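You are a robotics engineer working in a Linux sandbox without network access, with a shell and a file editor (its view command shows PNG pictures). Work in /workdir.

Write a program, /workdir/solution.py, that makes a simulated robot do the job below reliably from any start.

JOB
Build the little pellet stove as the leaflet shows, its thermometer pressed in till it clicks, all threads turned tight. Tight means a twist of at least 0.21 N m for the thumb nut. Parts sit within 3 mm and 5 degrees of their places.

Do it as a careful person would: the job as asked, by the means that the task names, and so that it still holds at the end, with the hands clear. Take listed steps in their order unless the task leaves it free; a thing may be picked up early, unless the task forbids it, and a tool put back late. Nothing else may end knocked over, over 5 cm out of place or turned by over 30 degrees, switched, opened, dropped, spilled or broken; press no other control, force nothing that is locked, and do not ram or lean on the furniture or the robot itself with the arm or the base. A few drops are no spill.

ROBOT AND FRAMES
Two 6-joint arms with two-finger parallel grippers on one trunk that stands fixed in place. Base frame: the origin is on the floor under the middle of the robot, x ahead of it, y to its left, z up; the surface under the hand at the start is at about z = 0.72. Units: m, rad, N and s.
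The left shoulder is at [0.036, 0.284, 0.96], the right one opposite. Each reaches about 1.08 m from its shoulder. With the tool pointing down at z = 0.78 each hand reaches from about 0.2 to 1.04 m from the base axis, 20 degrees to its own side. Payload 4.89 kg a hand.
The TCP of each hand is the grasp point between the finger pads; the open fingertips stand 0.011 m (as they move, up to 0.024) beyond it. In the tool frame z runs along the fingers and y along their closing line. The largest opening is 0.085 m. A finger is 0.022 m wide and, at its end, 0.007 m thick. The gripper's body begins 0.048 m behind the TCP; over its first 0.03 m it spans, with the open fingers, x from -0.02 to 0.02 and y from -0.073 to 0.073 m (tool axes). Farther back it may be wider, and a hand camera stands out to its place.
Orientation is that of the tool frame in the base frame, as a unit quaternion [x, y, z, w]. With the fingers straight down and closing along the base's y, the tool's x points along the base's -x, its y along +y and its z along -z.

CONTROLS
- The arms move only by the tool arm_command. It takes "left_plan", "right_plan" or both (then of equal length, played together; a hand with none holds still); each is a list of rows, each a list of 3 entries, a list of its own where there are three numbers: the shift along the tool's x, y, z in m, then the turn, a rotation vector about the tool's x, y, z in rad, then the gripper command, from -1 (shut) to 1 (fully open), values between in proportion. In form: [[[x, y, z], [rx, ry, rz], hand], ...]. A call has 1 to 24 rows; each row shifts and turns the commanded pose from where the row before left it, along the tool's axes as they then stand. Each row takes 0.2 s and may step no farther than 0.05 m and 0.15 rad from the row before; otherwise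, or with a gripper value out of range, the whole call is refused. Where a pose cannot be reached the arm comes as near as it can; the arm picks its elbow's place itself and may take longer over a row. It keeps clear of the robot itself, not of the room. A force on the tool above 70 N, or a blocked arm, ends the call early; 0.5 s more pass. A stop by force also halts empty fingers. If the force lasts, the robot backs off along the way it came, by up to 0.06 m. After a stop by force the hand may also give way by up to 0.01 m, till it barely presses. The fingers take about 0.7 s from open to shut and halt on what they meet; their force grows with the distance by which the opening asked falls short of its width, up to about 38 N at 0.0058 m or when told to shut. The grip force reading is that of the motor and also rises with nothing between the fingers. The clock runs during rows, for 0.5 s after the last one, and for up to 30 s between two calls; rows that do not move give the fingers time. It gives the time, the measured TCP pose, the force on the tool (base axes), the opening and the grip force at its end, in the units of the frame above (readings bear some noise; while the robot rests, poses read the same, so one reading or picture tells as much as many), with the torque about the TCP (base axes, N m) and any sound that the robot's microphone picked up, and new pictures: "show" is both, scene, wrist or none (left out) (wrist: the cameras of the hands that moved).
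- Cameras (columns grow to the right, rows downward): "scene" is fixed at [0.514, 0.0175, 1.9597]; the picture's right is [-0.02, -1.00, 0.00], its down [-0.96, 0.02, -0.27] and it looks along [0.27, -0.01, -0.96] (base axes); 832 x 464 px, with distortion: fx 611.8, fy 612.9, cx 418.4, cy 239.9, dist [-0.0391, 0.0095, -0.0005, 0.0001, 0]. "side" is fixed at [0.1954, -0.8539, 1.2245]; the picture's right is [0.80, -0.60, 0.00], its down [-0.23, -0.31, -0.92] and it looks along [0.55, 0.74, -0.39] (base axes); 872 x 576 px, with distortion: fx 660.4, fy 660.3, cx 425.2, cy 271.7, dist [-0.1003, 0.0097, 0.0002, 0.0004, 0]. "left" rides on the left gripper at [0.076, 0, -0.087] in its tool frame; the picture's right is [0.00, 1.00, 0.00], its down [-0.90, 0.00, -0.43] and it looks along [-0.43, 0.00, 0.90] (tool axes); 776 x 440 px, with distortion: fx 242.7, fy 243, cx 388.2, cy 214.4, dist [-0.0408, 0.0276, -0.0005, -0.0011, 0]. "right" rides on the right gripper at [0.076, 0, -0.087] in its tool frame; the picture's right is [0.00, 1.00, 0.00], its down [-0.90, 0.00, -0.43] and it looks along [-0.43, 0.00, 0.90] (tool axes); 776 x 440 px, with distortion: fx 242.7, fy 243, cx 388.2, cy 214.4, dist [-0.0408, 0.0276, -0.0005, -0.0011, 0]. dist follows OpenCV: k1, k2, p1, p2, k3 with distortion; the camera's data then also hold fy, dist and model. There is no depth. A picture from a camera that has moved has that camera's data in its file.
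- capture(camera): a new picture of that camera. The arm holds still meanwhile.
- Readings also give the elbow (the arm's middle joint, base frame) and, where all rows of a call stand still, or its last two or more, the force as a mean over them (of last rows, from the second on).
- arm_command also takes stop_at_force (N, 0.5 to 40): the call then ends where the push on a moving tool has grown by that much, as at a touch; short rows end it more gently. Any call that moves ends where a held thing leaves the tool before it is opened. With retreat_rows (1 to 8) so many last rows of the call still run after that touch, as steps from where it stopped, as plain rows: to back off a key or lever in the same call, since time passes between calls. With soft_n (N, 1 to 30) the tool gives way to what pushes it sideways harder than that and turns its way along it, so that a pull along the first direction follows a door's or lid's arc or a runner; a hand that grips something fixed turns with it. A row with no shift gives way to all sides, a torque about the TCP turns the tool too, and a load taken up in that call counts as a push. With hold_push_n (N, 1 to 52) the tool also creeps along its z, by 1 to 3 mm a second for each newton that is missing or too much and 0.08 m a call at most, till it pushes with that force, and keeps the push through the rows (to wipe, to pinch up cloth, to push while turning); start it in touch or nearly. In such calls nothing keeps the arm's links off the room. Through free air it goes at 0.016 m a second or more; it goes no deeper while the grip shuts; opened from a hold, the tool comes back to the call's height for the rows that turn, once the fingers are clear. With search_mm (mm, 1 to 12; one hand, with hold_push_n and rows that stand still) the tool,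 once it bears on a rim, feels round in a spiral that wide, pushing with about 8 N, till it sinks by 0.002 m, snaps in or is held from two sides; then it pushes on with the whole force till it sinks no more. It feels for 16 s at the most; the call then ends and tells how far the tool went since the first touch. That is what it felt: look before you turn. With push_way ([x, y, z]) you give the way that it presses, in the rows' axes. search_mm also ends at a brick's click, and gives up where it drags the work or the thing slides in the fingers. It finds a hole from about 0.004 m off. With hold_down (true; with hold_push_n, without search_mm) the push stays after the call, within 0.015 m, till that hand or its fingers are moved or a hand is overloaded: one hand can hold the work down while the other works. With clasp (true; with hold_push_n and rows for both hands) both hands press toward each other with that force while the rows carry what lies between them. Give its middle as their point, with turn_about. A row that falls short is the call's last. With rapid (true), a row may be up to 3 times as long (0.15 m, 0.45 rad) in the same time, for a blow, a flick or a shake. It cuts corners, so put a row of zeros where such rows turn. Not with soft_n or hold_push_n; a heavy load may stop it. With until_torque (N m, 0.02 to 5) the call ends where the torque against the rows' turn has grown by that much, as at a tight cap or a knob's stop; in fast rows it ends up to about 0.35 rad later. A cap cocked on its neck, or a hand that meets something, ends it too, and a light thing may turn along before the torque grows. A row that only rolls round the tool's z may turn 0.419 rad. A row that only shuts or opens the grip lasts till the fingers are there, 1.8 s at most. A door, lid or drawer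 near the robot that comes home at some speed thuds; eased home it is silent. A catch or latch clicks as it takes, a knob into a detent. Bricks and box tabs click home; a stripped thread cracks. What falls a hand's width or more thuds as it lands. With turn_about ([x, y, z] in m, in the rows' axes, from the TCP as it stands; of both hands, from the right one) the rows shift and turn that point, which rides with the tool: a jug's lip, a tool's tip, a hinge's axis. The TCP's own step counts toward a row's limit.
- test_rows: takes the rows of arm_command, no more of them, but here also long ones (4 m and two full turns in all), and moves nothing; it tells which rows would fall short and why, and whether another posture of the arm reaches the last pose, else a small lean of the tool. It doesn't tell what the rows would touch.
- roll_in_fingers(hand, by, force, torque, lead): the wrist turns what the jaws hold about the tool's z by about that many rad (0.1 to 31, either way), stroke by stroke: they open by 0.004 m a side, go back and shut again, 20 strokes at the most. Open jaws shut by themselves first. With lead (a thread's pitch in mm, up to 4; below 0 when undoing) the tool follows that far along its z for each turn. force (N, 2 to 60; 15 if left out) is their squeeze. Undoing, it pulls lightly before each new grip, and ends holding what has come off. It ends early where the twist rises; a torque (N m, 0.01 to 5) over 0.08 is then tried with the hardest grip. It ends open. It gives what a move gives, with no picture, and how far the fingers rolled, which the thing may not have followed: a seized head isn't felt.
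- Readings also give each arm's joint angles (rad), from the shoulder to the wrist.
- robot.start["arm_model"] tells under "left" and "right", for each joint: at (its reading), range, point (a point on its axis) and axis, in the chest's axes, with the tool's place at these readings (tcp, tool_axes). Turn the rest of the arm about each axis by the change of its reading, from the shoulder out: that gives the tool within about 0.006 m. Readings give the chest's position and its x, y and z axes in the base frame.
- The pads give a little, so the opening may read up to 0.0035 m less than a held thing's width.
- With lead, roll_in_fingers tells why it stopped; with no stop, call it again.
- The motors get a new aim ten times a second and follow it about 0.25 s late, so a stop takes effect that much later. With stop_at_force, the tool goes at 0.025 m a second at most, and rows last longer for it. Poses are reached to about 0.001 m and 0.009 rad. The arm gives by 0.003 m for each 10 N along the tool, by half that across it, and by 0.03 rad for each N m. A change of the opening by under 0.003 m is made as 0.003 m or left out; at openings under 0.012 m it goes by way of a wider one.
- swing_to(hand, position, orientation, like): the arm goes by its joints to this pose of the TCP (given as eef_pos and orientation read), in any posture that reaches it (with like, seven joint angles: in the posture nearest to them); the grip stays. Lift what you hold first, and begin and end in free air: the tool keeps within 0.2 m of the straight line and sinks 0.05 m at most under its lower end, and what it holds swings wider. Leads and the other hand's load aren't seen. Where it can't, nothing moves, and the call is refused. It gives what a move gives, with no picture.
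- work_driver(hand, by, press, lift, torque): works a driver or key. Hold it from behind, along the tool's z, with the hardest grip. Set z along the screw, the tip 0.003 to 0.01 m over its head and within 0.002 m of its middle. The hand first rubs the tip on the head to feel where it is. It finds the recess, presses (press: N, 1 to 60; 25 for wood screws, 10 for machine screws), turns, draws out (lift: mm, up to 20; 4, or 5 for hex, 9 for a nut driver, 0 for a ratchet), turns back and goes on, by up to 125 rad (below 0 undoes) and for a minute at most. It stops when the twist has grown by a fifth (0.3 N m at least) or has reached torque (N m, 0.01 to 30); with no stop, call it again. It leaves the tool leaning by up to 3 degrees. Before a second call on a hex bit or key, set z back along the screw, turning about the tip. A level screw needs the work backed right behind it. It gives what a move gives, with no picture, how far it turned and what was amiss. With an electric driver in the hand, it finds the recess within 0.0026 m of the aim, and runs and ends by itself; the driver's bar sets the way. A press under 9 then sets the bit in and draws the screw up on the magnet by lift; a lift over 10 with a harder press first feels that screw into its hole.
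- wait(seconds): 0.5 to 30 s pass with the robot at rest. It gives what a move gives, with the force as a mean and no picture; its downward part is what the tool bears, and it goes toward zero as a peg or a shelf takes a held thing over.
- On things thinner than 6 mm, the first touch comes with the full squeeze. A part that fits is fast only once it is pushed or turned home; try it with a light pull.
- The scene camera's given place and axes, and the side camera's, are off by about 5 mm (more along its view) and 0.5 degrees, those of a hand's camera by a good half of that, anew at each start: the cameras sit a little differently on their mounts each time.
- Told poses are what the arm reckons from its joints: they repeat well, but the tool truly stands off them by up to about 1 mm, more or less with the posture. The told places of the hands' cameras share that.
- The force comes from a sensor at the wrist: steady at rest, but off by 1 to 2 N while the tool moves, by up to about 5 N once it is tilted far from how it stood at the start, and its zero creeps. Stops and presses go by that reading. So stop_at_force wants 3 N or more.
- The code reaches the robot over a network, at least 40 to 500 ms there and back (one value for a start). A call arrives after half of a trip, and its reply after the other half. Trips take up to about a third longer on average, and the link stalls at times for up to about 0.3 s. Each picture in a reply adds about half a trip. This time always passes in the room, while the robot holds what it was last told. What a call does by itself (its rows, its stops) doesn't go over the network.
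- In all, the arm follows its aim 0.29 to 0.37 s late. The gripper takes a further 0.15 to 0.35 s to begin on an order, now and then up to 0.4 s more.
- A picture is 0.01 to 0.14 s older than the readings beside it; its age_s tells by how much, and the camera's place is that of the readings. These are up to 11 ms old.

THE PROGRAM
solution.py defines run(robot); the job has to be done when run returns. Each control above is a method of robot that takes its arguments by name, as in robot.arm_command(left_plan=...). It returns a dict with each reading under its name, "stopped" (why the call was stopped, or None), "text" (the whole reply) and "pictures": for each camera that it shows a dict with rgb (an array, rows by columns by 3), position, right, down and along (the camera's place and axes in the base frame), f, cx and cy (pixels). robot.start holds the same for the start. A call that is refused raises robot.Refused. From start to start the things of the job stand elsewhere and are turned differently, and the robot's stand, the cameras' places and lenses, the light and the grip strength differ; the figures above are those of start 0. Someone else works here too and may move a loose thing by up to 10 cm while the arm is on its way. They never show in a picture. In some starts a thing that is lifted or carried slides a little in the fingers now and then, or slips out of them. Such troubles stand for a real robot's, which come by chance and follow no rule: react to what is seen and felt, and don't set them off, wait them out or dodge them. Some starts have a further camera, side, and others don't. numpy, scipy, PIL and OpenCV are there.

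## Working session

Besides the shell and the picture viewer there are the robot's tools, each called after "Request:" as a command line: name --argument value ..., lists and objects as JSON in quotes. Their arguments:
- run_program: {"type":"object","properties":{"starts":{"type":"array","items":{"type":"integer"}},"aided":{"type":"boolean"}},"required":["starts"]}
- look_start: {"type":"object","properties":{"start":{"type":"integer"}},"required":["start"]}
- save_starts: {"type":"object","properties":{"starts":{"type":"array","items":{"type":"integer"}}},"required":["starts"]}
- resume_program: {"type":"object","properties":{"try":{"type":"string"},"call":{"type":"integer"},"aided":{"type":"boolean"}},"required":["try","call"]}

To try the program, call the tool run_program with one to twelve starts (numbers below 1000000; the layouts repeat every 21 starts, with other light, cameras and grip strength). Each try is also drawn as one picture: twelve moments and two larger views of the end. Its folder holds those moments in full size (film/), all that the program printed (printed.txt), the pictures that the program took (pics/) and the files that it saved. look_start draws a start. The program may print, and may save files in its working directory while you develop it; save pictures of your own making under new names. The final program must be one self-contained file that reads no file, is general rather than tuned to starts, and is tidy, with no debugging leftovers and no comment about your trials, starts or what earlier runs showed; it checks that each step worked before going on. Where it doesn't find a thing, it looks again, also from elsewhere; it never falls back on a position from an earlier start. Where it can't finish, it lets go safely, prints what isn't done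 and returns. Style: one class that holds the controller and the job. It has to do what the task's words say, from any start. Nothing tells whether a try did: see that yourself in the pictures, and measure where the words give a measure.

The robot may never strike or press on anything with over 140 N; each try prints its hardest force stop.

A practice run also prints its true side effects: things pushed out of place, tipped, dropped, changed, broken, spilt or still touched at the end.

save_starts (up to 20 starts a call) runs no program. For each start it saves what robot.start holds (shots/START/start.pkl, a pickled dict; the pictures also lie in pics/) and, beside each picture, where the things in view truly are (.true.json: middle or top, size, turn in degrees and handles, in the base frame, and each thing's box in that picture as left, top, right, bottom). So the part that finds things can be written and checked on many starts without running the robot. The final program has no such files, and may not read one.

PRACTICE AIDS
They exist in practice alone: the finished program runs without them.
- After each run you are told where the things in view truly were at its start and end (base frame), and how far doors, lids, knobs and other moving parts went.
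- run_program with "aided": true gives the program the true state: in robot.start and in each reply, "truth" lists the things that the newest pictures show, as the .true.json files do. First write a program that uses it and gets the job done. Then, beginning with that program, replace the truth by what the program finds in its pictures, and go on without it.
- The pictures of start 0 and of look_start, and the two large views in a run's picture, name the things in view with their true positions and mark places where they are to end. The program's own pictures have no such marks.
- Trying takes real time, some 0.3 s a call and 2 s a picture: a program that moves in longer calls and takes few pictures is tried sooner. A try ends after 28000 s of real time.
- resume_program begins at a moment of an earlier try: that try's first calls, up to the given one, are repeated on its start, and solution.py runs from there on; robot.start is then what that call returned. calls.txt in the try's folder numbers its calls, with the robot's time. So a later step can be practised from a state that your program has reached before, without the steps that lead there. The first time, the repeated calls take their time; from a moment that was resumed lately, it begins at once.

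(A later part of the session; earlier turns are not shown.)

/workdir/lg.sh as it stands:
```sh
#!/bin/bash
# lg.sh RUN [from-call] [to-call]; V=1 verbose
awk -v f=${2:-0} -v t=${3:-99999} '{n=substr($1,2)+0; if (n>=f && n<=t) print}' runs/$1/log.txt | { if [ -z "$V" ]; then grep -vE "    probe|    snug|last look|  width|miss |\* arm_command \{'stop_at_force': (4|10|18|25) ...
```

Request:
run_program --starts '[211,213,218,225,216,229,210,212,214,215,217,219]' --aided true

```text
start 211: the program ran to its end; ended at 1984 s after 766 calls; force stops 0; side effects: none; picture: runs/033_start211/film.png
truly, at the start (base frame, m): fire brick middle [0.858, -0.071, 0.731], turned -93.0 degrees; fire brick middle [0.845, -0.159, 0.731], turned -94.0 degrees; fire brick middle [0.867, -0.233, 0.731], turned -90.0 degrees; fire brick middle [0.841, -0.321, 0.731], turned -95.0 degrees; flame guard middle [0.994, -0.19, 0.752], turned -95.0 degrees; stove front middle [1.046, -0.194, 0.775], turned -95.0 degrees; fire grate middle [0.893, -0.414, 0.738], turned 5.0 degrees; stove hood middle [1.122, 0.48, 0.786], turned 83.0 degrees; chimney pipe middle [0.769, 0.387, 0.77], turned -158.0 degrees; rain cowl middle [0.883, 0.413, 0.742], turned 147.0 degrees; pellet hopper middle [0.825, 0.526, 0.748], turned -151.0 degrees; hopper lid middle [0.724, 0.23, 0.734], turned -21.0 degrees; thumb nut middle [0.722, 0.07, 0.727], turned -136.0 degrees; thumb nut middle [0.824, 0.64, 0.727], turned -163.0 degrees; stove thermometer middle [0.63, 0.458, 0.738], turned 139.0 degrees; thermometer block middle [0.807, 0.3, 0.736], turned -90.0 degrees
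truly, at the end (base frame, m): fire brick middle [0.882, 0.192, 0.761], turned -104.0 degrees; fire brick middle [0.87, 0.143, 0.761], turned -104.0 degrees; fire brick middle [0.857, 0.094, 0.761], turned -104.0 degrees; fire brick middle [0.844, 0.044, 0.761], turned -104.0 degrees; flame guard middle [0.958, 0.092, 0.776], turned -104.0 degrees; stove front middle [0.754, 0.146, 0.8], turned -104.0 degrees; fire grate middle [0.996, 0.083, 0.768], turned 76.0 degrees; stove hood middle [0.903, 0.108, 0.816], turned -105.0 degrees; chimney pipe middle [0.813, 0.132, 0.9], turned 173.0 degrees; rain cowl middle [0.813, 0.131, 0.961], turned 118.0 degrees; pellet hopper middle [0.998, 0.083, 0.866], turned -179.0 degrees; hopper lid middle [0.998, 0.084, 0.902], turned 116.0 degrees; thumb nut middle [0.934, 0.244, 0.812], turned 177.0 degrees; thumb nut middle [0.865, -0.027, 0.812], turned 106.0 degrees; stove thermometer middle [0.861, 0.071, 0.852], turned -107.0 degrees
the nut slipped out of the fingers; trying again
The stove is built.

start 213: the program ran to its end; ended at 1805 s after 642 calls; force stops 0; side effects: none; picture: runs/033_start213/film.png
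truly, at the start (base frame, m): fire brick middle [0.763, -0.167, 0.731], turned 88.0 degrees; fire brick middle [0.747, -0.254, 0.731], turned 89.0 degrees; fire brick middle [0.802, -0.34, 0.731], turned -88.0 degrees; fire brick middle [0.765, -0.41, 0.731], turned -91.0 degrees; flame guard middle [0.948, -0.278, 0.752], turned -102.0 degrees; stove front middle [1.0, -0.289, 0.775], turned -102.0 degrees; fire grate middle [0.946, -0.474, 0.738], turned -28.0 degrees; stove hood middle [1.081, 0.408, 0.786], turned 138.0 degrees; chimney pipe middle [0.547, 0.454, 0.77], turned -174.0 degrees; rain cowl middle [0.768, 0.465, 0.742], turned -161.0 degrees; pellet hopper middle [0.806, 0.325, 0.748], turned -20.0 degrees; hopper lid middle [0.6, 0.274, 0.734], turned -18.0 degrees; thumb nut middle [0.691, 0.412, 0.727], turned -47.0 degrees; thumb nut middle [0.664, 0.507, 0.727], turned 138.0 degrees; stove thermometer middle [0.644, 0.192, 0.738], turned -66.0 degrees; thermometer block middle [0.757, 0.2, 0.736], turned -90.0 degrees
truly, at the end (base frame, m): fire brick middle [0.813, 0.108, 0.761], turned 90.0 degrees; fire brick middle [0.813, -0.046, 0.761], turned 90.0 degrees; fire brick middle [0.813, 0.006, 0.761], turned -90.0 degrees; fire brick middle [0.813, 0.058, 0.761], turned -90.0 degrees; flame guard middle [0.909, 0.03, 0.776], turned -90.0 degrees; stove front middle [0.7, 0.032, 0.8], turned -90.0 degrees; fire grate middle [0.949, 0.032, 0.768], turned 90.0 degrees; stove hood middle [0.853, 0.032, 0.816], turned -90.0 degrees; chimney pipe middle [0.759, 0.032, 0.9], turned 126.0 degrees; rain cowl middle [0.759, 0.032, 0.961], turned 154.0 degrees; pellet hopper middle [0.95, 0.031, 0.866], turned 114.0 degrees; hopper lid middle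 [0.95, 0.032, 0.902], turned 118.0 degrees; thumb nut middle [0.849, 0.171, 0.812], turned -124.0 degrees; thumb nut middle [0.849, -0.109, 0.812], turned 46.0 degrees; stove thermometer middle [0.821, -0.014, 0.853], turned -86.0 degrees
the grate slipped out of the fingers; trying again
the hood slipped out of the fingers; trying again
the thermometer does not sit right; trying again
The stove is built.

start 218: the program ran to its end; ended at 2692 s after 960 calls; force stops 0; side effects: none; picture: runs/033_start218/film.png
truly, at the start (base frame, m): fire brick middle [0.881, -0.073, 0.731], turned -90.0 degrees; fire brick middle [0.864, -0.179, 0.731], turned -79.0 degrees; fire brick middle [0.876, -0.321, 0.731], turned 95.0 degrees; fire brick middle [0.665, -0.206, 0.731], turned 10.0 degrees; flame guard middle [1.003, -0.251, 0.752], turned -91.0 degrees; stove front middle [1.056, -0.253, 0.775], turned -91.0 degrees; fire grate middle [0.831, -0.457, 0.738], turned -71.0 degrees; stove hood middle [1.02, 0.464, 0.786], turned -87.0 degrees; chimney pipe middle [0.701, 0.498, 0.77], turned -4.0 degrees; rain cowl middle [0.697, 0.632, 0.742], turned -117.0 degrees; pellet hopper middle [0.815, 0.422, 0.748], turned -100.0 degrees; hopper lid middle [0.699, 0.284, 0.734], turned 111.0 degrees; thumb nut middle [0.75, 0.564, 0.727], turned 99.0 degrees; thumb nut middle [0.82, 0.529, 0.727], turned -163.0 degrees; stove thermometer middle [0.719, 0.382, 0.738], turned -98.0 degrees; thermometer block middle [0.807, 0.3, 0.736], turned -90.0 degrees
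truly, at the end (base frame, m): fire brick middle [0.855, 0.107, 0.761], turned -102.0 degrees; fire brick middle [0.845, 0.054, 0.761], turned -102.0 degrees; fire brick middle [0.865, 0.156, 0.761], turned -102.0 degrees; fire brick middle [0.875, 0.205, 0.761], turned 78.0 degrees; flame guard middle [0.955, 0.11, 0.776], turned -102.0 degrees; stove front middle [0.749, 0.153, 0.8], turned -102.0 degrees; fire grate middle [0.996, 0.102, 0.768], turned 79.0 degrees; stove hood middle [0.9, 0.122, 0.816], turned -102.0 degrees; chimney pipe middle [0.808, 0.14, 0.9], turned -25.0 degrees; rain cowl middle [0.808, 0.141, 0.962], turned 172.0 degrees; pellet hopper middle [0.996, 0.103, 0.866], turned -122.0 degrees; hopper lid middle [0.997, 0.103, 0.902], turned 97.0 degrees; thumb nut middle [0.925, 0.259, 0.812], turned 28.0 degrees; thumb nut middle [0.868, -0.015, 0.812], turned 109.0 degrees; stove thermometer middle [0.86, 0.083, 0.852], turned -98.0 degrees
the nut slipped out of the fingers; trying again
The stove is built.

start 225: the program ran to its end; ended at 1334 s after 498 calls; force stops 0; side effects: none; picture: runs/033_start225/film.png
truly, at the start (base frame, m): fire brick middle [0.83, -0.075, 0.731], turned -96.0 degrees; fire brick middle [0.834, -0.161, 0.731], turned -87.0 degrees; fire brick middle [0.867, -0.233, 0.731], turned -90.0 degrees; fire brick middle [0.672, -0.336, 0.731], turned 17.0 degrees; flame guard middle [1.018, -0.194, 0.752], turned -71.0 degrees; stove front middle [1.068, -0.177, 0.775], turned -71.0 degrees; fire grate middle [0.877, -0.358, 0.738], turned 19.0 degrees; stove hood middle [1.132, 0.51, 0.786], turned -177.0 degrees; chimney pipe middle [0.848, 0.519, 0.77], turned 108.0 degrees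; rain cowl middle [0.663, 0.561, 0.742], turned 118.0 degrees; pellet hopper middle [0.613, 0.326, 0.748], turned 71.0 degrees; hopper lid middle [0.736, 0.388, 0.734], turned -118.0 degrees; thumb nut middle [0.697, 0.172, 0.727], turned -67.0 degrees; thumb nut middle [0.885, 0.618, 0.727], turned 54.0 degrees; stove thermometer middle [0.904, 0.387, 0.738], turned -107.0 degrees; thermometer block middle [0.807, 0.3, 0.736], turned -90.0 degrees
truly, at the end (base frame, m): fire brick middle [0.882, 0.199, 0.761], turned -105.0 degrees; fire brick middle [0.869, 0.151, 0.761], turned 75.0 degrees; fire brick middle [0.855, 0.102, 0.761], turned -105.0 degrees; fire brick middle [0.842, 0.051, 0.761], turned 75.0 degrees; flame guard middle [0.957, 0.1, 0.776], turned 75.0 degrees; stove front middle [1.051, -0.175, 0.775], turned -51.0 degrees; fire grate middle [0.994, 0.09, 0.768], turned 75.0 degrees; stove hood middle [1.132, 0.51, 0.786], turned -177.0 degrees; chimney pipe middle [0.848, 0.519, 0.77], turned 108.0 degrees; rain cowl middle [0.663, 0.561, 0.742], turned 118.0 degrees; pellet hopper middle [0.613, 0.326, 0.748], turned 71.0 degrees; hopper lid middle [0.728, 0.459, 0.734], turned -121.0 degrees; thumb nut middle [0.612, 0.191, 0.727], turned -67.0 degrees; thumb nut middle [0.885, 0.618, 0.727], turned 54.0 degrees; stove thermometer middle [0.904, 0.387, 0.738], turned -107.0 degrees
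the chimney is out of reach; trying again
the hood is out of reach; trying again
the hood is out of reach; trying again
the hood is out of reach; trying again
Stopped because the hood is out of reach. Not done: hood, nut, nut, thermometer, front, hopper, lid, chimney, cowl.

start 216: the program ran to its end; ended at 2354 s after 937 calls; force stops 0; side effects: none; picture: runs/033_start216/film.png
truly, at the start (base frame, m): fire brick middle [0.845, -0.172, 0.731], turned -92.0 degrees; fire brick middle [0.819, -0.269, 0.731], turned -87.0 degrees; fire brick middle [0.637, -0.07, 0.731], turned -179.0 degrees; fire brick middle [0.812, -0.396, 0.731], turned -86.0 degrees; flame guard middle [0.957, -0.33, 0.752], turned -78.0 degrees; stove front middle [1.008, -0.319, 0.775], turned -78.0 degrees; fire grate middle [0.763, -0.544, 0.738], turned -23.0 degrees; stove hood middle [1.056, 0.39, 0.786], turned 170.0 degrees; chimney pipe middle [0.564, 0.207, 0.77], turned -43.0 degrees; rain cowl middle [0.718, 0.455, 0.742], turned 58.0 degrees; pellet hopper middle [0.629, 0.549, 0.748], turned -90.0 degrees; hopper lid middle [0.72, 0.273, 0.734], turned 74.0 degrees; thumb nut middle [0.723, 0.347, 0.727], turned -60.0 degrees; thumb nut middle [0.968, 0.585, 0.727], turned 93.0 degrees; stove thermometer middle [0.664, 0.116, 0.738], turned 155.0 degrees; thermometer block middle [0.757, 0.2, 0.736], turned -90.0 degrees
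truly, at the end (base frame, m): fire brick middle [0.822, 0.005, 0.761], turned -90.0 degrees; fire brick middle [0.821, -0.047, 0.761], turned -90.0 degrees; fire brick middle [0.822, 0.106, 0.761], turned -90.0 degrees; fire brick middle [0.822, 0.056, 0.761], turned -90.0 degrees; flame guard middle [0.919, 0.029, 0.776], turned 90.0 degrees; stove front middle [0.708, 0.029, 0.8], turned -90.0 degrees; fire grate middle [0.96, 0.03, 0.768], turned 90.0 degrees; stove hood middle [0.863, 0.029, 0.816], turned -90.0 degrees; chimney pipe middle [0.769, 0.029, 0.9], turned -43.0 degrees; rain cowl middle [0.769, 0.03, 0.961], turned 14.0 degrees; pellet hopper middle [0.96, 0.029, 0.866], turned 105.0 degrees; hopper lid middle [0.96, 0.029, 0.902], turned 45.0 degrees; thumb nut middle [0.858, 0.169, 0.812], turned -162.0 degrees; thumb nut middle [0.859, -0.111, 0.812], turned 1.0 degrees; stove thermometer middle [0.831, -0.017, 0.853], turned -91.0 degrees
The stove is built.

start 229: the program ran to its end; ended at 1803 s after 638 calls; force stops 0; side effects: none; picture: runs/033_start229/film.png
truly, at the start (base frame, m): fire brick middle [0.644, 0.043, 0.731], turned 174.0 degrees; fire brick middle [0.741, -0.143, 0.731], turned -87.0 degrees; fire brick middle [0.785, -0.23, 0.731], turned -91.0 degrees; fire brick middle [0.784, -0.307, 0.731], turned -95.0 degrees; flame guard middle [0.974, -0.235, 0.752], turned -82.0 degrees; stove front middle [1.026, -0.227, 0.775], turned -82.0 degrees; fire grate middle [0.829, -0.426, 0.738], turned -139.0 degrees; stove hood middle [1.043, 0.496, 0.786], turned 97.0 degrees; chimney pipe middle [0.625, 0.514, 0.77], turned 12.0 degrees; rain cowl middle [0.819, 0.404, 0.742], turned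 -49.0 degrees; pellet hopper middle [0.72, 0.422, 0.748], turned -90.0 degrees; hopper lid middle [0.663, 0.244, 0.734], turned 11.0 degrees; thumb nut middle [0.708, 0.359, 0.727], turned -112.0 degrees; thumb nut middle [0.824, 0.609, 0.727], turned 28.0 degrees; stove thermometer middle [0.803, 0.54, 0.738], turned 123.0 degrees; thermometer block middle [0.757, 0.3, 0.736], turned -90.0 degrees
truly, at the end (base frame, m): fire brick middle [0.828, 0.217, 0.761], turned -98.0 degrees; fire brick middle [0.807, 0.065, 0.761], turned -98.0 degrees; fire brick middle [0.82, 0.168, 0.761], turned -98.0 degrees; fire brick middle [0.815, 0.116, 0.761], turned 82.0 degrees; flame guard middle [0.913, 0.129, 0.776], turned -98.0 degrees; stove front middle [0.705, 0.156, 0.8], turned -98.0 degrees; fire grate middle [0.954, 0.123, 0.768], turned -97.0 degrees; stove hood middle [0.859, 0.136, 0.816], turned -98.0 degrees; chimney pipe middle [0.767, 0.149, 0.9], turned -24.0 degrees; rain cowl middle [0.769, 0.15, 0.962], turned -70.0 degrees; pellet hopper middle [0.956, 0.123, 0.866], turned 38.0 degrees; hopper lid middle [0.956, 0.123, 0.902], turned -10.0 degrees; thumb nut middle [0.873, 0.275, 0.812], turned 108.0 degrees; thumb nut middle [0.836, -0.003, 0.812], turned -83.0 degrees; stove thermometer middle [0.821, 0.095, 0.852], turned -97.0 degrees
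The stove is built.

start 210: the program ran to its end; ended at 1634 s after 617 calls; force stops 0; side effects: none; picture: runs/033_start210/film.png
truly, at the start (base frame, m): fire brick middle [0.817, -0.173, 0.731], turned -90.0 degrees; fire brick middle [0.819, -0.257, 0.731], turned -96.0 degrees; fire brick middle [0.817, -0.333, 0.731], turned -90.0 degrees; fire brick middle [0.775, -0.4, 0.731], turned -91.0 degrees; flame guard middle [0.965, -0.328, 0.752], turned -98.0 degrees; stove front middle [1.017, -0.336, 0.775], turned -98.0 degrees; fire grate middle [0.871, -0.491, 0.738], turned 14.0 degrees; stove hood middle [1.024, 0.36, 0.786], turned -91.0 degrees; chimney pipe middle [0.774, 0.281, 0.77], turned -75.0 degrees; rain cowl middle [0.687, 0.485, 0.742], turned -160.0 degrees; pellet hopper middle [0.639, 0.254, 0.748], turned -155.0 degrees; hopper lid middle [0.595, 0.08, 0.734], turned -39.0 degrees; thumb nut middle [0.691, -0.022, 0.727], turned 91.0 degrees; thumb nut middle [0.817, 0.477, 0.727], turned -96.0 degrees; stove thermometer middle [0.603, 0.377, 0.738], turned 145.0 degrees; thermometer block middle [0.757, 0.2, 0.736], turned -90.0 degrees
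truly, at the end (base frame, m): fire brick middle [0.817, 0.109, 0.761], turned -90.0 degrees; fire brick middle [0.816, -0.045, 0.761], turned -90.0 degrees; fire brick middle [0.817, 0.007, 0.761], turned -91.0 degrees; fire brick middle [0.817, 0.059, 0.761], turned -90.0 degrees; flame guard middle [0.914, 0.032, 0.776], turned -90.0 degrees; stove front middle [0.703, 0.032, 0.8], turned -90.0 degrees; fire grate middle [0.955, 0.033, 0.768], turned 89.0 degrees; stove hood middle [0.857, 0.033, 0.816], turned -90.0 degrees; chimney pipe middle [0.763, 0.033, 0.9], turned -92.0 degrees; rain cowl middle [0.763, 0.033, 0.962], turned -84.0 degrees; pellet hopper middle [0.955, 0.033, 0.866], turned -21.0 degrees; hopper lid middle [0.956, 0.034, 0.902], turned -39.0 degrees; thumb nut middle [0.854, 0.172, 0.812], turned 97.0 degrees; thumb nut middle [0.853, -0.108, 0.812], turned 159.0 degrees; stove thermometer middle [0.825, -0.013, 0.853], turned -87.0 degrees
The stove is built.

start 212: the program ran to its end; ended at 2028 s after 751 calls; force stops 0; side effects: ov pipe on the floor; picture: runs/033_start212/film.png
truly, at the start (base frame, m): fire brick middle [0.638, 0.029, 0.731], turned 1.0 degrees; fire brick middle [0.691, -0.143, 0.731], turned -79.0 degrees; fire brick middle [0.596, -0.303, 0.731], turned -158.0 degrees; fire brick middle [0.765, -0.355, 0.731], turned -99.0 degrees; flame guard middle [0.915, -0.276, 0.752], turned -99.0 degrees; stove front middle [0.967, -0.284, 0.775], turned -99.0 degrees; fire grate middle [0.751, -0.505, 0.738], turned -111.0 degrees; stove hood middle [1.03, 0.426, 0.786], turned 1.0 degrees; chimney pipe middle [0.566, 0.344, 0.77], turned 148.0 degrees; rain cowl middle [0.52,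 0.493, 0.742], turned 73.0 degrees; pellet hopper middle [0.613, 0.474, 0.748], turned -7.0 degrees; hopper lid middle [0.725, 0.33, 0.734], turned 155.0 degrees; thumb nut middle [0.81, 0.33, 0.727], turned 71.0 degrees; thumb nut middle [0.737, 0.405, 0.727], turned -136.0 degrees; stove thermometer middle [0.712, 0.563, 0.738], turned 60.0 degrees; thermometer block middle [0.707, 0.25, 0.736], turned -90.0 degrees
truly, at the end (base frame, m): fire brick middle [0.767, 0.15, 0.761], turned 89.0 degrees; fire brick middle [0.766, 0.046, 0.761], turned -91.0 degrees; fire brick middle [0.766, 0.097, 0.761], turned -91.0 degrees; fire brick middle [0.764, -0.004, 0.761], turned -91.0 degrees; flame guard middle [0.864, 0.072, 0.776], turned 89.0 degrees; stove front middle [0.652, 0.076, 0.8], turned -91.0 degrees; fire grate middle [0.905, 0.07, 0.768], turned 89.0 degrees; stove hood middle [0.807, 0.073, 0.816], turned -91.0 degrees; chimney pipe middle [0.63, -0.645, 0.023], turned -58.0 degrees; rain cowl middle [0.52, 0.493, 0.742], turned 73.0 degrees; pellet hopper middle [0.905, 0.071, 0.866], turned 113.0 degrees; hopper lid middle [0.904, 0.07, 0.902], turned 139.0 degrees; thumb nut middle [0.806, 0.212, 0.812], turned 50.0 degrees; thumb nut middle [0.8, -0.068, 0.812], turned 147.0 degrees; stove thermometer middle [0.775, 0.028, 0.852], turned -90.0 degrees
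the chimney does not sit right; trying again
the chimney is out of reach; trying again
the chimney is out of reach; trying again
the chimney is out of reach; trying again
Stopped because the chimney is out of reach. Not done: chimney, cowl.

start 214: the program ran to its end; ended at 2433 s after 941 calls; force stops 0; side effects: none; picture: runs/033_start214/film.png
truly, at the start (base frame, m): fire brick middle [0.817, -0.173, 0.731], turned -90.0 degrees; fire brick middle [0.757, -0.265, 0.731], turned 92.0 degrees; fire brick middle [0.817, -0.333, 0.731], turned -90.0 degrees; fire brick middle [0.794, -0.42, 0.731], turned -91.0 degrees; flame guard middle [0.961, -0.26, 0.752], turned -110.0 degrees; stove front middle [1.01, -0.278, 0.775], turned -110.0 degrees; fire grate middle [0.782, -0.544, 0.738], turned -137.0 degrees; stove hood middle [0.964, 0.365, 0.786], turned -90.0 degrees; chimney pipe middle [0.847, 0.571, 0.77], turned -154.0 degrees; rain cowl middle [0.751, 0.463, 0.742], turned 141.0 degrees; pellet hopper middle [0.672, 0.208, 0.748], turned -6.0 degrees; hopper lid middle [0.723, 0.312, 0.734], turned -86.0 degrees; thumb nut middle [0.617, 0.319, 0.727], turned -44.0 degrees; thumb nut middle [0.677, 0.389, 0.727], turned 129.0 degrees; stove thermometer middle [0.695, 0.062, 0.738], turned -117.0 degrees; thermometer block middle [0.757, 0.2, 0.736], turned -90.0 degrees
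truly, at the end (base frame, m): fire brick middle [0.813, 0.107, 0.761], turned -90.0 degrees; fire brick middle [0.813, 0.005, 0.761], turned 90.0 degrees; fire brick middle [0.813, 0.057, 0.761], turned -90.0 degrees; fire brick middle [0.813, -0.047, 0.761], turned -90.0 degrees; flame guard middle [0.91, 0.03, 0.776], turned -90.0 degrees; stove front middle [0.699, 0.031, 0.8], turned -90.0 degrees; fire grate middle [0.95, 0.03, 0.768], turned 90.0 degrees; stove hood middle [0.854, 0.031, 0.816], turned -90.0 degrees; chimney pipe middle [0.759, 0.038, 0.91], turned 135.0 degrees; rain cowl middle [0.751, 0.463, 0.742], turned 141.0 degrees; pellet hopper middle [0.951, 0.031, 0.866], turned 129.0 degrees; hopper lid middle [0.951, 0.03, 0.902], turned 49.0 degrees; thumb nut middle [0.849, 0.17, 0.812], turned -100.0 degrees; thumb nut middle [0.85, -0.11, 0.812], turned 55.0 degrees; stove thermometer middle [0.822, -0.015, 0.853], turned -92.0 degrees
the chimney does not sit right; trying again
the chimney is out of reach; trying again
the chimney is out of reach; trying again
the chimney is out of reach; trying again
Stopped because the chimney is out of reach. Not done: chimney, cowl.

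start 215: the program ran to its end; ended at 1853 s after 613 calls; force stops 0; side effects: none; picture: runs/033_start215/film.png
truly, at the start (base frame, m): fire brick middle [0.74, -0.07, 0.731], turned -89.0 degrees; fire brick middle [0.757, -0.146, 0.731], turned 90.0 degrees; fire brick middle [0.765, -0.237, 0.731], turned -97.0 degrees; fire brick middle [0.651, -0.351, 0.731], turned 66.0 degrees; flame guard middle [0.934, -0.233, 0.752], turned -87.0 degrees; stove front middle [0.986, -0.231, 0.775], turned -87.0 degrees; fire grate middle [0.815, -0.359, 0.738], turned 100.0 degrees; stove hood middle [0.915, 0.448, 0.786], turned 2.0 degrees; chimney pipe middle [0.594, 0.285, 0.77], turned -159.0 degrees; rain cowl middle [0.657, 0.497, 0.742], turned -42.0 degrees; pellet hopper middle [0.567, 0.564, 0.748], turned 89.0 degrees; hopper lid middle [0.697, 0.382, 0.734], turned -91.0 degrees; thumb nut middle [0.634, 0.382, 0.727], turned -169.0 degrees; thumb nut middle [0.951, 0.648, 0.727], turned -150.0 degrees; stove thermometer middle [0.621, 0.214, 0.738], turned 51.0 degrees; thermometer block middle [0.707, 0.3, 0.736], turned -90.0 degrees
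truly, at the end (base frame, m): fire brick middle [0.763, 0.058, 0.761], turned -95.0 degrees; fire brick middle [0.776, 0.211, 0.761], turned 85.0 degrees; fire brick middle [0.767, 0.109, 0.761], turned -95.0 degrees; fire brick middle [0.772, 0.16, 0.761], turned -95.0 degrees; flame guard middle [0.866, 0.126, 0.776], turned -95.0 degrees; stove front middle [0.656, 0.144, 0.8], turned -95.0 degrees; fire grate middle [0.907, 0.123, 0.768], turned -95.0 degrees; stove hood middle [0.81, 0.13, 0.816], turned -95.0 degrees; chimney pipe middle [0.717, 0.138, 0.9], turned -164.0 degrees; rain cowl middle [0.717, 0.138, 0.961], turned -63.0 degrees; pellet hopper middle [0.907, 0.122, 0.866], turned 51.0 degrees; hopper lid middle [0.907, 0.122, 0.902], turned 24.0 degrees; thumb nut middle [0.819, 0.271, 0.812], turned 113.0 degrees; thumb nut middle [0.794, -0.008, 0.813], turned 117.0 degrees; stove thermometer middle [0.775, 0.087, 0.853], turned -92.0 degrees
the hopper does not go into its place; trying again
The stove is built.

start 217: the program ran to its end; ended at 1743 s after 614 calls; force stops 0; side effects: none; picture: runs/033_start217/film.png
truly, at the start (base frame, m): fire brick middle [0.767, -0.223, 0.731], turned -90.0 degrees; fire brick middle [0.735, -0.301, 0.731], turned 87.0 degrees; fire brick middle [0.767, -0.392, 0.731], turned -92.0 degrees; fire brick middle [0.792, -0.464, 0.731], turned -88.0 degrees; flame guard middle [0.91, -0.281, 0.752], turned -108.0 degrees; stove front middle [0.96, -0.297, 0.775], turned -108.0 degrees; fire grate middle [0.711, -0.563, 0.738], turned -156.0 degrees; stove hood middle [1.023, 0.37, 0.786], turned -80.0 degrees; chimney pipe middle [0.743, 0.251, 0.77], turned 67.0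 degrees; rain cowl middle [0.636, 0.419, 0.742], turned 60.0 degrees; pellet hopper middle [0.596, -0.025, 0.748], turned -5.0 degrees; hopper lid middle [0.58, 0.201, 0.734], turned 178.0 degrees; thumb nut middle [0.609, -0.154, 0.727], turned -3.0 degrees; thumb nut middle [0.606, 0.292, 0.727], turned -119.0 degrees; stove thermometer middle [0.636, 0.085, 0.738], turned 163.0 degrees; thermometer block middle [0.707, 0.15, 0.736], turned -90.0 degrees
truly, at the end (base frame, m): fire brick middle [0.792, -0.098, 0.761], turned -90.0 degrees; fire brick middle [0.791, 0.056, 0.761], turned 90.0 degrees; fire brick middle [0.791, 0.006, 0.761], turned -90.0 degrees; fire brick middle [0.791, -0.046, 0.761], turned -89.0 degrees; flame guard middle [0.887, -0.022, 0.776], turned 90.0 degrees; stove front middle [0.677, -0.02, 0.8], turned -90.0 degrees; fire grate middle [0.928, -0.02, 0.768], turned -90.0 degrees; stove hood middle [0.832, -0.02, 0.816], turned -90.0 degrees; chimney pipe middle [0.738, -0.02, 0.9], turned 37.0 degrees; rain cowl middle [0.737, -0.019, 0.962], turned 150.0 degrees; pellet hopper middle [0.929, -0.019, 0.866], turned -4.0 degrees; hopper lid middle [0.928, -0.019, 0.902], turned -31.0 degrees; thumb nut middle [0.828, 0.119, 0.812], turned -18.0 degrees; thumb nut middle [0.828, -0.161, 0.812], turned -170.0 degrees; stove thermometer middle [0.8, -0.066, 0.852], turned -90.0 degrees
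the brick slipped out of the fingers; trying again
the front slipped out of the fingers; trying again
The stove is built.

start 219: the program ran to its end; ended at 2444 s after 937 calls; force stops 0; side effects: none; picture: runs/033_start219/film.png
truly, at the start (base frame, m): fire brick middle [0.767, -0.173, 0.731], turned -90.0 degrees; fire brick middle [0.78, -0.259, 0.731], turned -93.0 degrees; fire brick middle [0.749, -0.341, 0.731], turned -93.0 degrees; fire brick middle [0.767, -0.413, 0.731], turned -90.0 degrees; flame guard middle [0.921, -0.301, 0.752], turned -72.0 degrees; stove front middle [0.971, -0.284, 0.775], turned -72.0 degrees; fire grate middle [0.887, -0.521, 0.738], turned 90.0 degrees; stove hood middle [0.923, 0.361, 0.786], turned -87.0 degrees; chimney pipe middle [0.965, 0.578, 0.77], turned 159.0 degrees; rain cowl middle [0.71, 0.484, 0.742], turned 133.0 degrees; pellet hopper middle [0.6, 0.258, 0.748], turned 86.0 degrees; hopper lid middle [0.545, 0.426, 0.734], turned -73.0 degrees; thumb nut middle [0.648, 0.104, 0.727], turned -118.0 degrees; thumb nut middle [0.678, 0.562, 0.727], turned 176.0 degrees; stove thermometer middle [0.625, 0.381, 0.738], turned 51.0 degrees; thermometer block middle [0.707, 0.2, 0.736], turned -90.0 degrees
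truly, at the end (base frame, m): fire brick middle [0.765, 0.014, 0.761], turned -98.0 degrees; fire brick middle [0.778, 0.115, 0.761], turned -98.0 degrees; fire brick middle [0.757, -0.037, 0.761], turned -98.0 degrees; fire brick middle [0.771, 0.066, 0.761], turned -98.0 degrees; flame guard middle [0.864, 0.025, 0.776], turned 82.0 degrees; stove front middle [0.655, 0.056, 0.8], turned -98.0 degrees; fire grate middle [0.905, 0.02, 0.768], turned -98.0 degrees; stove hood middle [0.809, 0.033, 0.816], turned -98.0 degrees; chimney pipe middle [0.716, 0.046, 0.9], turned 54.0 degrees; rain cowl middle [0.716, 0.046, 0.961], turned -167.0 degrees; pellet hopper middle [0.905, 0.02, 0.866], turned -146.0 degrees; hopper lid middle [0.905, 0.02, 0.902], turned -111.0 degrees; thumb nut middle [0.824, 0.173, 0.812], turned -167.0 degrees; thumb nut middle [0.785, -0.105, 0.812], turned 81.0 degrees; stove thermometer middle [0.771, -0.008, 0.853], turned -96.0 degrees
the guard slipped out of the fingers; trying again
the guard does not sit right; trying again
the guard does not sit right; trying again
the guard does not sit right; trying again
the chimney slipped out of the fingers; trying again
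the cowl slipped out of the fingers; trying again
The stove is built.
```

```bash
cd /workdir && for s in 212 214; do echo == $s; n=$(grep -n "checkpoint step 12" runs/033_start$s/log.txt | cut -d[ -f2 | cut -d] -f1); V=1 ./lg.sh 033_start$s $n | head -40; done
```

```text
== 212
[590]   parent hopper 0.71 (-0.1 -1.0 0.0 | -0.00)
[590]   seat lid 0.94 0.94 [-0.276 -0.455 -0.163] 0.3 err [ 0.1 -1.1 -1.9] yaw 139.0
[590] == checkpoint step 12 lid t 1526.0 real 2177
[590] take chimney left lean 0 skew 0 width 0.046 open 0.076
[592]   find chimney 0.88 of [0.88] (566.5 343.7 720.0 | 0.17) err [ 0.5 -0.3  0. ] yaw 148.0
[595]   last look 0.92 (0.4 0.0 -0.4 | -0.00)
[596]   width 0.0453 (0.2 -0.3 -0.4 | -0.00 0.23 0.28)
[599]   hold 0.89 (-0.2 -0.2 -0.1 | -0.00 0.01 0.00) 0.88 (-0.2 -0.2 -0.1 | -0.00 0.05 0.00) F [-0.1  0.  -1.3]
[599]   parent hood 0.77 (-0.2 0.6 0.0 | -0.00)
[601]   hold 0.87 (-0.1 -0.2 0.1 | -0.00 -0.02 0.00) 0.87 (-0.2 -0.2 0.2 | -0.00 -0.01 0.00) F [ 0.9  0.4 -1.3]
[601]   parent hood 0.79 (-0.1 0.2 0.0 | -0.01)
[603]     miss (0.6 -0.1 -0.2 | 0.33 0.15 -0.12)
[604]    * arm_command {'stop_at_force': 4} stopped in row 9 (left hand): force
[604]   lowered F [ 1.9  0.4 -0.2] M [-0.05  0.14  0.  ] [ 1.009 -0.244 13.156]
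[605]    * arm_command {'hold_push_n': 25, 'push_way': [-0.0008460084600840403, -0.005940059400594088, 0.9999819998199982], 'search_mm': 3} stopped in row 2 (left hand): 
[605]   searched F [ 0.7 -0.9  0.6] [ 1.93   0.792 -3.044]
[606]   hold 0.62 (-0.6 0.3 -0.5 | 0.01 0.04 -0.00) 0.94 (-1.2 0.3 -1.2 | 0.01 -1.37 -0.00) F [ 1.4 -1.  -0.6]
[606]   before release [ 4.999  0.245 -1.852] 1.3
[609]   hold 0.81 (0.0 -0.2 -0.0 | -0.01 -0.01 0.00) 0.76 (1.0 -0.1 -0.7 | -0.00 0.88 0.00) F [ 1.3  1.1 -0.8]
[609]   parent hood 0.77 (-0.2 -0.1 0.0 | 0.02)
[612]     miss (-0.5 0.3 -0.3 | 0.26 0.04 -0.03)
[613]    * arm_command {'stop_at_force': 4} stopped in row 8 (left hand): force
[613]   lowered F [0.4 0.2 0. ] M [-0.04  0.09  0.  ] [-0.601  0.304 14.03 ]
[614]   searched F [ 0.4 -1.9  8. ] [ 3.845  2.253 12.437]
[615]   lowered F [ 4.2 -7.  22.2] M [-0.22  0.03 -0.03] [ 6.698 -0.203 -0.436]
[616]   hold 0.22 (-0.1 0.0 -0.0 | -0.00) 0.29 (-1.1 -0.1 1.1 | -0.00 1.28 0.00) F [ 4.6 -7.1 21.6]
[616]   before release [ 6.674 -0.289 -0.734] 1.0
[619]   hold 0.22 (0.0 0.0 0.1 | -0.00) 0.27 (6.5 0.0 -4.4 | 0.00 -0.46 0.00) F [ 1.1  0.  -2.1]
[619]   parent hood 0.73 (0.1 0.3 0.0 | 0.01)
[621]     miss (-0.1 0.2 0.7 | 0.05 -0.10 -0.15)
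[622]    * arm_command {'stop_at_force': 4} stopped in row 18 (left hand): force
[622]   lowered F [1.3 0.6 0. ] M [-0.1   0.14  0.02] [-0.678  0.11   0.333]
[623]   hold 0.33 (-0.0 -0.0 -0.0 | 0.00) 0.24 (-2.9 0.1 -3.4 | 0.00 -0.57 -0.00) F [ 1.1  0.7 -0.5]
[623]   before release [-0.678  0.11   0.333] 0.1
[628]   parent hood 0.82 (-0.2 -0.1 0.0 | 0.02)
[628]   seat chimney 0.14 0.25 [ 2.31  -1.336  4.065] 7.7 err [-33.3   9.2  14.6] tilt 83 yaw 96.0
[628] SETBACK the chimney does not sit right
[628] == checkpoint setback t 1622.8 real 2374
[629] search chimney
[631]   glance 0.27/90/[639. 105. 743.] 0.26/0/[721.  77. 900.] 0.20/0/[687.  83. 902.] 0.20/90/[691.  84. 875.]
== 214
[764]   parent hopper 0.76 (0.4 -0.7 0.0 | 0.00)
[764]   seat lid 0.96 0.96 [0.259 0.374 0.027] 0.1 err [-1.1  0.9 -1.7] yaw 49.0
[764] == checkpoint step 12 lid t 1901.9 real 2732
[764] take chimney left lean 38 skew 0 width 0.046 open 0.076
[768]   find chimney 0.63 of [0.63] (845.6 570.8 720.0 | -0.08) err [-1.4 -0.2  0. ] yaw -154.0
[768]   both 0.61 (845.7 570.9 720.0 | -0.08) err [-1.3 -0.1  0. ] yaw -154.0
[771]   last look 0.68 (0.0 0.5 -0.1 | -0.00)
[772]   width 0.0451 (0.4 0.2 -0.7 | -0.26 -0.15 -0.39)
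[775]   hold 0.61 (0.1 0.2 -0.2 | -0.00 0.04 0.00) 0.71 (-0.2 0.2 1.2 | -0.00 0.67 0.00) F [ 0.1  0.8 -1.4]
[775]   parent hood 0.8 (-0.4 0.4 0.0 | -0.11)
[777]   hold 0.76 (0.0 -0.0 0.2 | 0.01 -0.00 -0.01) 0.78 (-0.2 -0.0 0.4 | 0.01 0.18 -0.01) F [-0.8  0.2 -2.3]
[777]   parent hood 0.8 (0.2 -0.1 0.0 | -0.05)
[780]     miss (-0.5 -0.6 -0.5 | -0.02 0.30 -0.07)
[781]    * arm_command {'stop_at_force': 4} stopped in row 9 (left hand): force
[781]   lowered F [ 2.6  1.  -0.5] M [-0.07 -0.31  0.02] [ 0.985  0.074 12.976]
[782]   searched F [ 1.1  0.9 14.5] [ -5.648   1.04  -51.549]
[783]   hold 0.17 (0.0 0.1 -0.1 | -0.00) 0.24 (-3.4 0.2 0.3 | 0.00 0.46 -0.00) F [ 1.3  1.1 14.5]
[783]   before release [ -5.648   1.04  -51.649] 3.5
[787]   hold 0.24 (-0.0 0.1 -0.0 | -0.00 -0.01 0.00) 0.24 (4.4 0.0 4.4 | -0.00 -0.23 0.00) F [ 0.   0.6 -1.6]
[787]   parent hood 0.8 (-0.1 -0.0 0.0 | -0.00)
[790]     miss (0.3 -0.5 0.0 | 0.04 0.16 -0.09)
[791]   lowered F [-0.4  0.4 -1.7] M [-0.02 -0.12  0.  ] [-0.776 -0.489 -3.558]
[792]   hold 0.27 (-0.0 0.1 -0.0 | -0.00) 0.25 (-1.4 0.2 1.4 | -0.00 -0.51 0.00) F [-0.6  0.5 -1.7]
[792]   before release [-0.776 -0.489 -3.458] 0.2
[797]   parent hood 0.8 (-0.3 0.3 0.0 | 0.06)
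[797]   seat chimney 0.37 0.81 [ 1.272  0.151 12.085] 4.6 err [-2.4  0.9 -1.1] tilt 6 yaw 131.0
[797] SETBACK the chimney does not sit right
[797] == checkpoint setback t 1983.7 real 2868
[798] take chimney left lean 5 skew 0 width 0.046 open 0.076
[800]   find chimney 0.13 of [0.13] (759.0 31.3 862.1 | 1.33 -4.81 -75.07) err [-1.7  0.8 -1.1] tilt 6 yaw 131.0
[800]   find chimney 0.13 of [0.13] (759.0 31.3 862.1 | 1.33 -4.81 -75.07) err [-1.7  0.8 -1.1] tilt 6 yaw 131.0
[800]   find chimney 0.13 of [0.13 0.11 0.12 0.1 ] (759.0 31.3 862.1 | 1.33 -4.81 -75.07) err [-1.7  0.8 -1.1] tilt 6 yaw 131.0
[800] search chimney
[802]   glance 0.51/0/[756.  33. 900.] 0.28/90/[684.  58. 743.] 0.22/90/[684.  35. 743.] 0.18/0/[743. -59. 902.]
[808]   inspect 0.21/11/136 0.20/90/0 0.20/90/0 0.19/90/0 0.19/90/0 0.10/0/143 0.09/90/0 0.08/90/0 0.08/90/0 0.08/90/0
[808]   inspected chimney 0.21 (759.3 28.3 861.1 | -11.58 -1.29 0.00) tilt 12 err [-0.9  0.3  0.1] tilt 11 yaw 135.0
[810]   overview 0.45/90/[1052. -306.  743.] 0.39/90/[1053. -274.  743.] 0.36/0/[690. -70. 770.] 0.34/0/[737. 430. 770.] 0.17/0/[840. 587. 770.] 0.16/0/[756.  46. 900.]
[812]   glance 0.41/90/[1038. -308.  743.] 0.38/90/[1028. -306.  754.] 0.38/90/[1028. -342.  754.] 0.38/90/[1019. -311.  765.]
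[818]   inspect 0.29/89/21 0.29/90/21 0.29/90/21 0.27/90/21 0.22/90/0 0.21/90/10 0.20/90/0 0.20/90/10 0.20/90/10 0.18/90/21
[818]   inspected chimney 0.29 (1013.4 -338.8 764.6 | -53.99 77.32 54.36) tilt 90 err [ 271.6 -329.8 -145.1] tilt 11 yaw 135.0
```

```bash
cd /workdir && ./lg.sh 033_start225 | grep -E "work place|park|draw|SETBACK|checkpoint|take|now|back" | tail -40; grep -n -i -A12 "chimney" src/b_models.py | head -80
```

```text
[118] == checkpoint survey t 452.8 real 716
[118] work place 0.51 (-124.4 -3.5 0.0 | -16.73) (-37.6 -13.7 0.0 | -15.00) -0.06 ['nut']
[118] take nut left lean 0 skew 0 width 0.028 open 0.058
[127] park nut (613.1 190.9 720.0 | -0.53) lean 0
[135] take base left lean 0 skew 0 width 0.004 open 0.034
[147]   now (-118.2 2.8 0.0 | -15.99) (4.2 7.8 0.0 | 0.74)
[165] == checkpoint near t 582.4 real 857
[165] take brick left lean 0 skew 0 width 0.05 open 0.08
[200] == checkpoint step 0 brick t 653.1 real 935
[200] take brick right lean 0 skew 0 width 0.05 open 0.08
[233] == checkpoint step 1 brick t 719.5 real 1012
[233] take brick right lean 15 skew 0 width 0.05 open 0.08
[275] == checkpoint step 2 brick t 799.4 real 1109
[275] take brick right lean 0 skew 0 width 0.05 open 0.08
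[312] == checkpoint step 3 brick t 870.2 real 1193
[312]   draw rack 0.02 0.17453292519943295 -0.20943951023931956
[312] take guard right lean 33 skew 0 width 0.003 open 0.021
[316]   draw rack 0.015 0.3490658503988659 -0.20943951023931956
[316] take guard right lean 22 skew 0 width 0.003 open 0.021
[327] take guard right lean 8 skew 0 width 0.003 open 0.033
[374] == checkpoint step 4 guard t 995.8 real 1369
[374] take grate right lean 15 skew 0 width 0.003 open 0.033
[414] == checkpoint step 5 grate t 1074.7 real 1458
[424] back (-79.6 -5.2 0.0 | -15.61) (-1.1 -0.1 0.0 | -0.21)
[433] back (-37.5 -14.3 0.0 | -14.85) (0.2 -0.6 0.0 | 0.15)
[444] == checkpoint righted t 1149.8 real 1537
[444] take chimney left lean 15 skew 0 width 0.046 open 0.076
[492] SETBACK the chimney is out of reach
[492] == checkpoint setback t 1318.0 real 1748
[493] SETBACK the hood is out of reach
[493] == checkpoint setback t 1324.6 real 1752
[494] SETBACK the hood is out of reach
[494] == checkpoint setback t 1325.8 real 1753
[495] SETBACK the hood is out of reach
[495] == checkpoint setback t 1327.0 real 1754
[496] SETBACK the hood is out of reach
[496] == checkpoint setback t 1328.1 real 1755
61:    ('chimney', [tube(23, (0, 100), STEEL, 20)], 3),
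62-    ('cowl', [tube(18.4, (0, 11.7), IRON), tube(24, (11.7, 14.7), IRON), tube(23.9, (14.7, 14.9), BLACK),
63-              tube(27, (25.1, 34), IRON)], 3))}
64:ROUND = 'nut', 'thermometer', 'hopper', 'lid', 'chimney', 'cowl'
65-LIKE_SIDES = {'brick': 2, 'guard': 2, 'grate': 2, 'rack': 2, 'stand': 4, **dict.fromkeys(ROUND, 24)}
66-NEEDLE = np.radians(135)
67-PLATE_PLACES = {'guard': frame((-0.0315, 0, 0.006), Y * -0.055), 'front': frame((0.0305, 0, 0.0055), Y * -0.065)}
68-
69-
70-def rests(name, *tilts, axis=Y):
71-    """The poses in which a part lies over the origin when it is tipped by these angles (degrees)."""
72-    shape, poses = SHAPES[name], [frame(turn=axis * np.radians(tilt)) for tilt in tilts]
73-    return [shifted(pose, -middle_of(shape, pose) * (1, 1, 0) - Z * lowest(shape, pose)) if tilt else pose
74-            for tilt, pose in zip(tilts, poses)]
75-
76-
--
81:         'hopper': rests('hopper', 0, 90, 180), 'lid': rests('lid', 0, 140, 180), 'chimney': rests('chimney', 0, 90),
82-         'cowl': rests('cowl', 0, 77.5, 90, 158)}
83-# How they are set down, the best first. Where a part can't stay so, it tips over the right way.
84-STAGES = {'brick': rests('brick', 0, 55, 90, axis=X), 'guard': rests('guard', -60), 'hood': rests('hood', 0),
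85-          'grate': rests('grate', 0, 90) + rests('grate', 90, 180, axis=X), 'nut': rests('nut', 0, 90, 180),
86-          'thermometer': rests('thermometer', 60, 90, 180), 'front': rests('front', 90, -78.2, -60),
87:          'hopper': rests('hopper', 0, 90, 180), 'lid': rests('lid', 0, 45, 70, 140), 'chimney': rests('chimney', 0, 90),
88-          'cowl': rests('cowl', 0, 25, 77.5, 158)}
89-GUARD_PROP = frame((-0.098, 0, 0.055), Y * -1.5)  # on the bricks and the front's posts, its top edge juts out
90-
91-
92-def has_fallen(pose):
93-    return tilt_of(pose) > 0.5
94-
95-
96-# The table's top, and what stands round it: the house wall and its door frame, the railing, the leaflet, the next table.
97-TABLE_HALF = 0.41, 0.6
98-TOP = model([box((-410, 410), (-600, 600), (-1, 0), SHEET)], 15)
99-ROOM = model([box((-410, 410), (-600, 600), (-60, 0), SHEET), box((-2000, 1000), (600, 900), (-720, 1500), WHITE),
```

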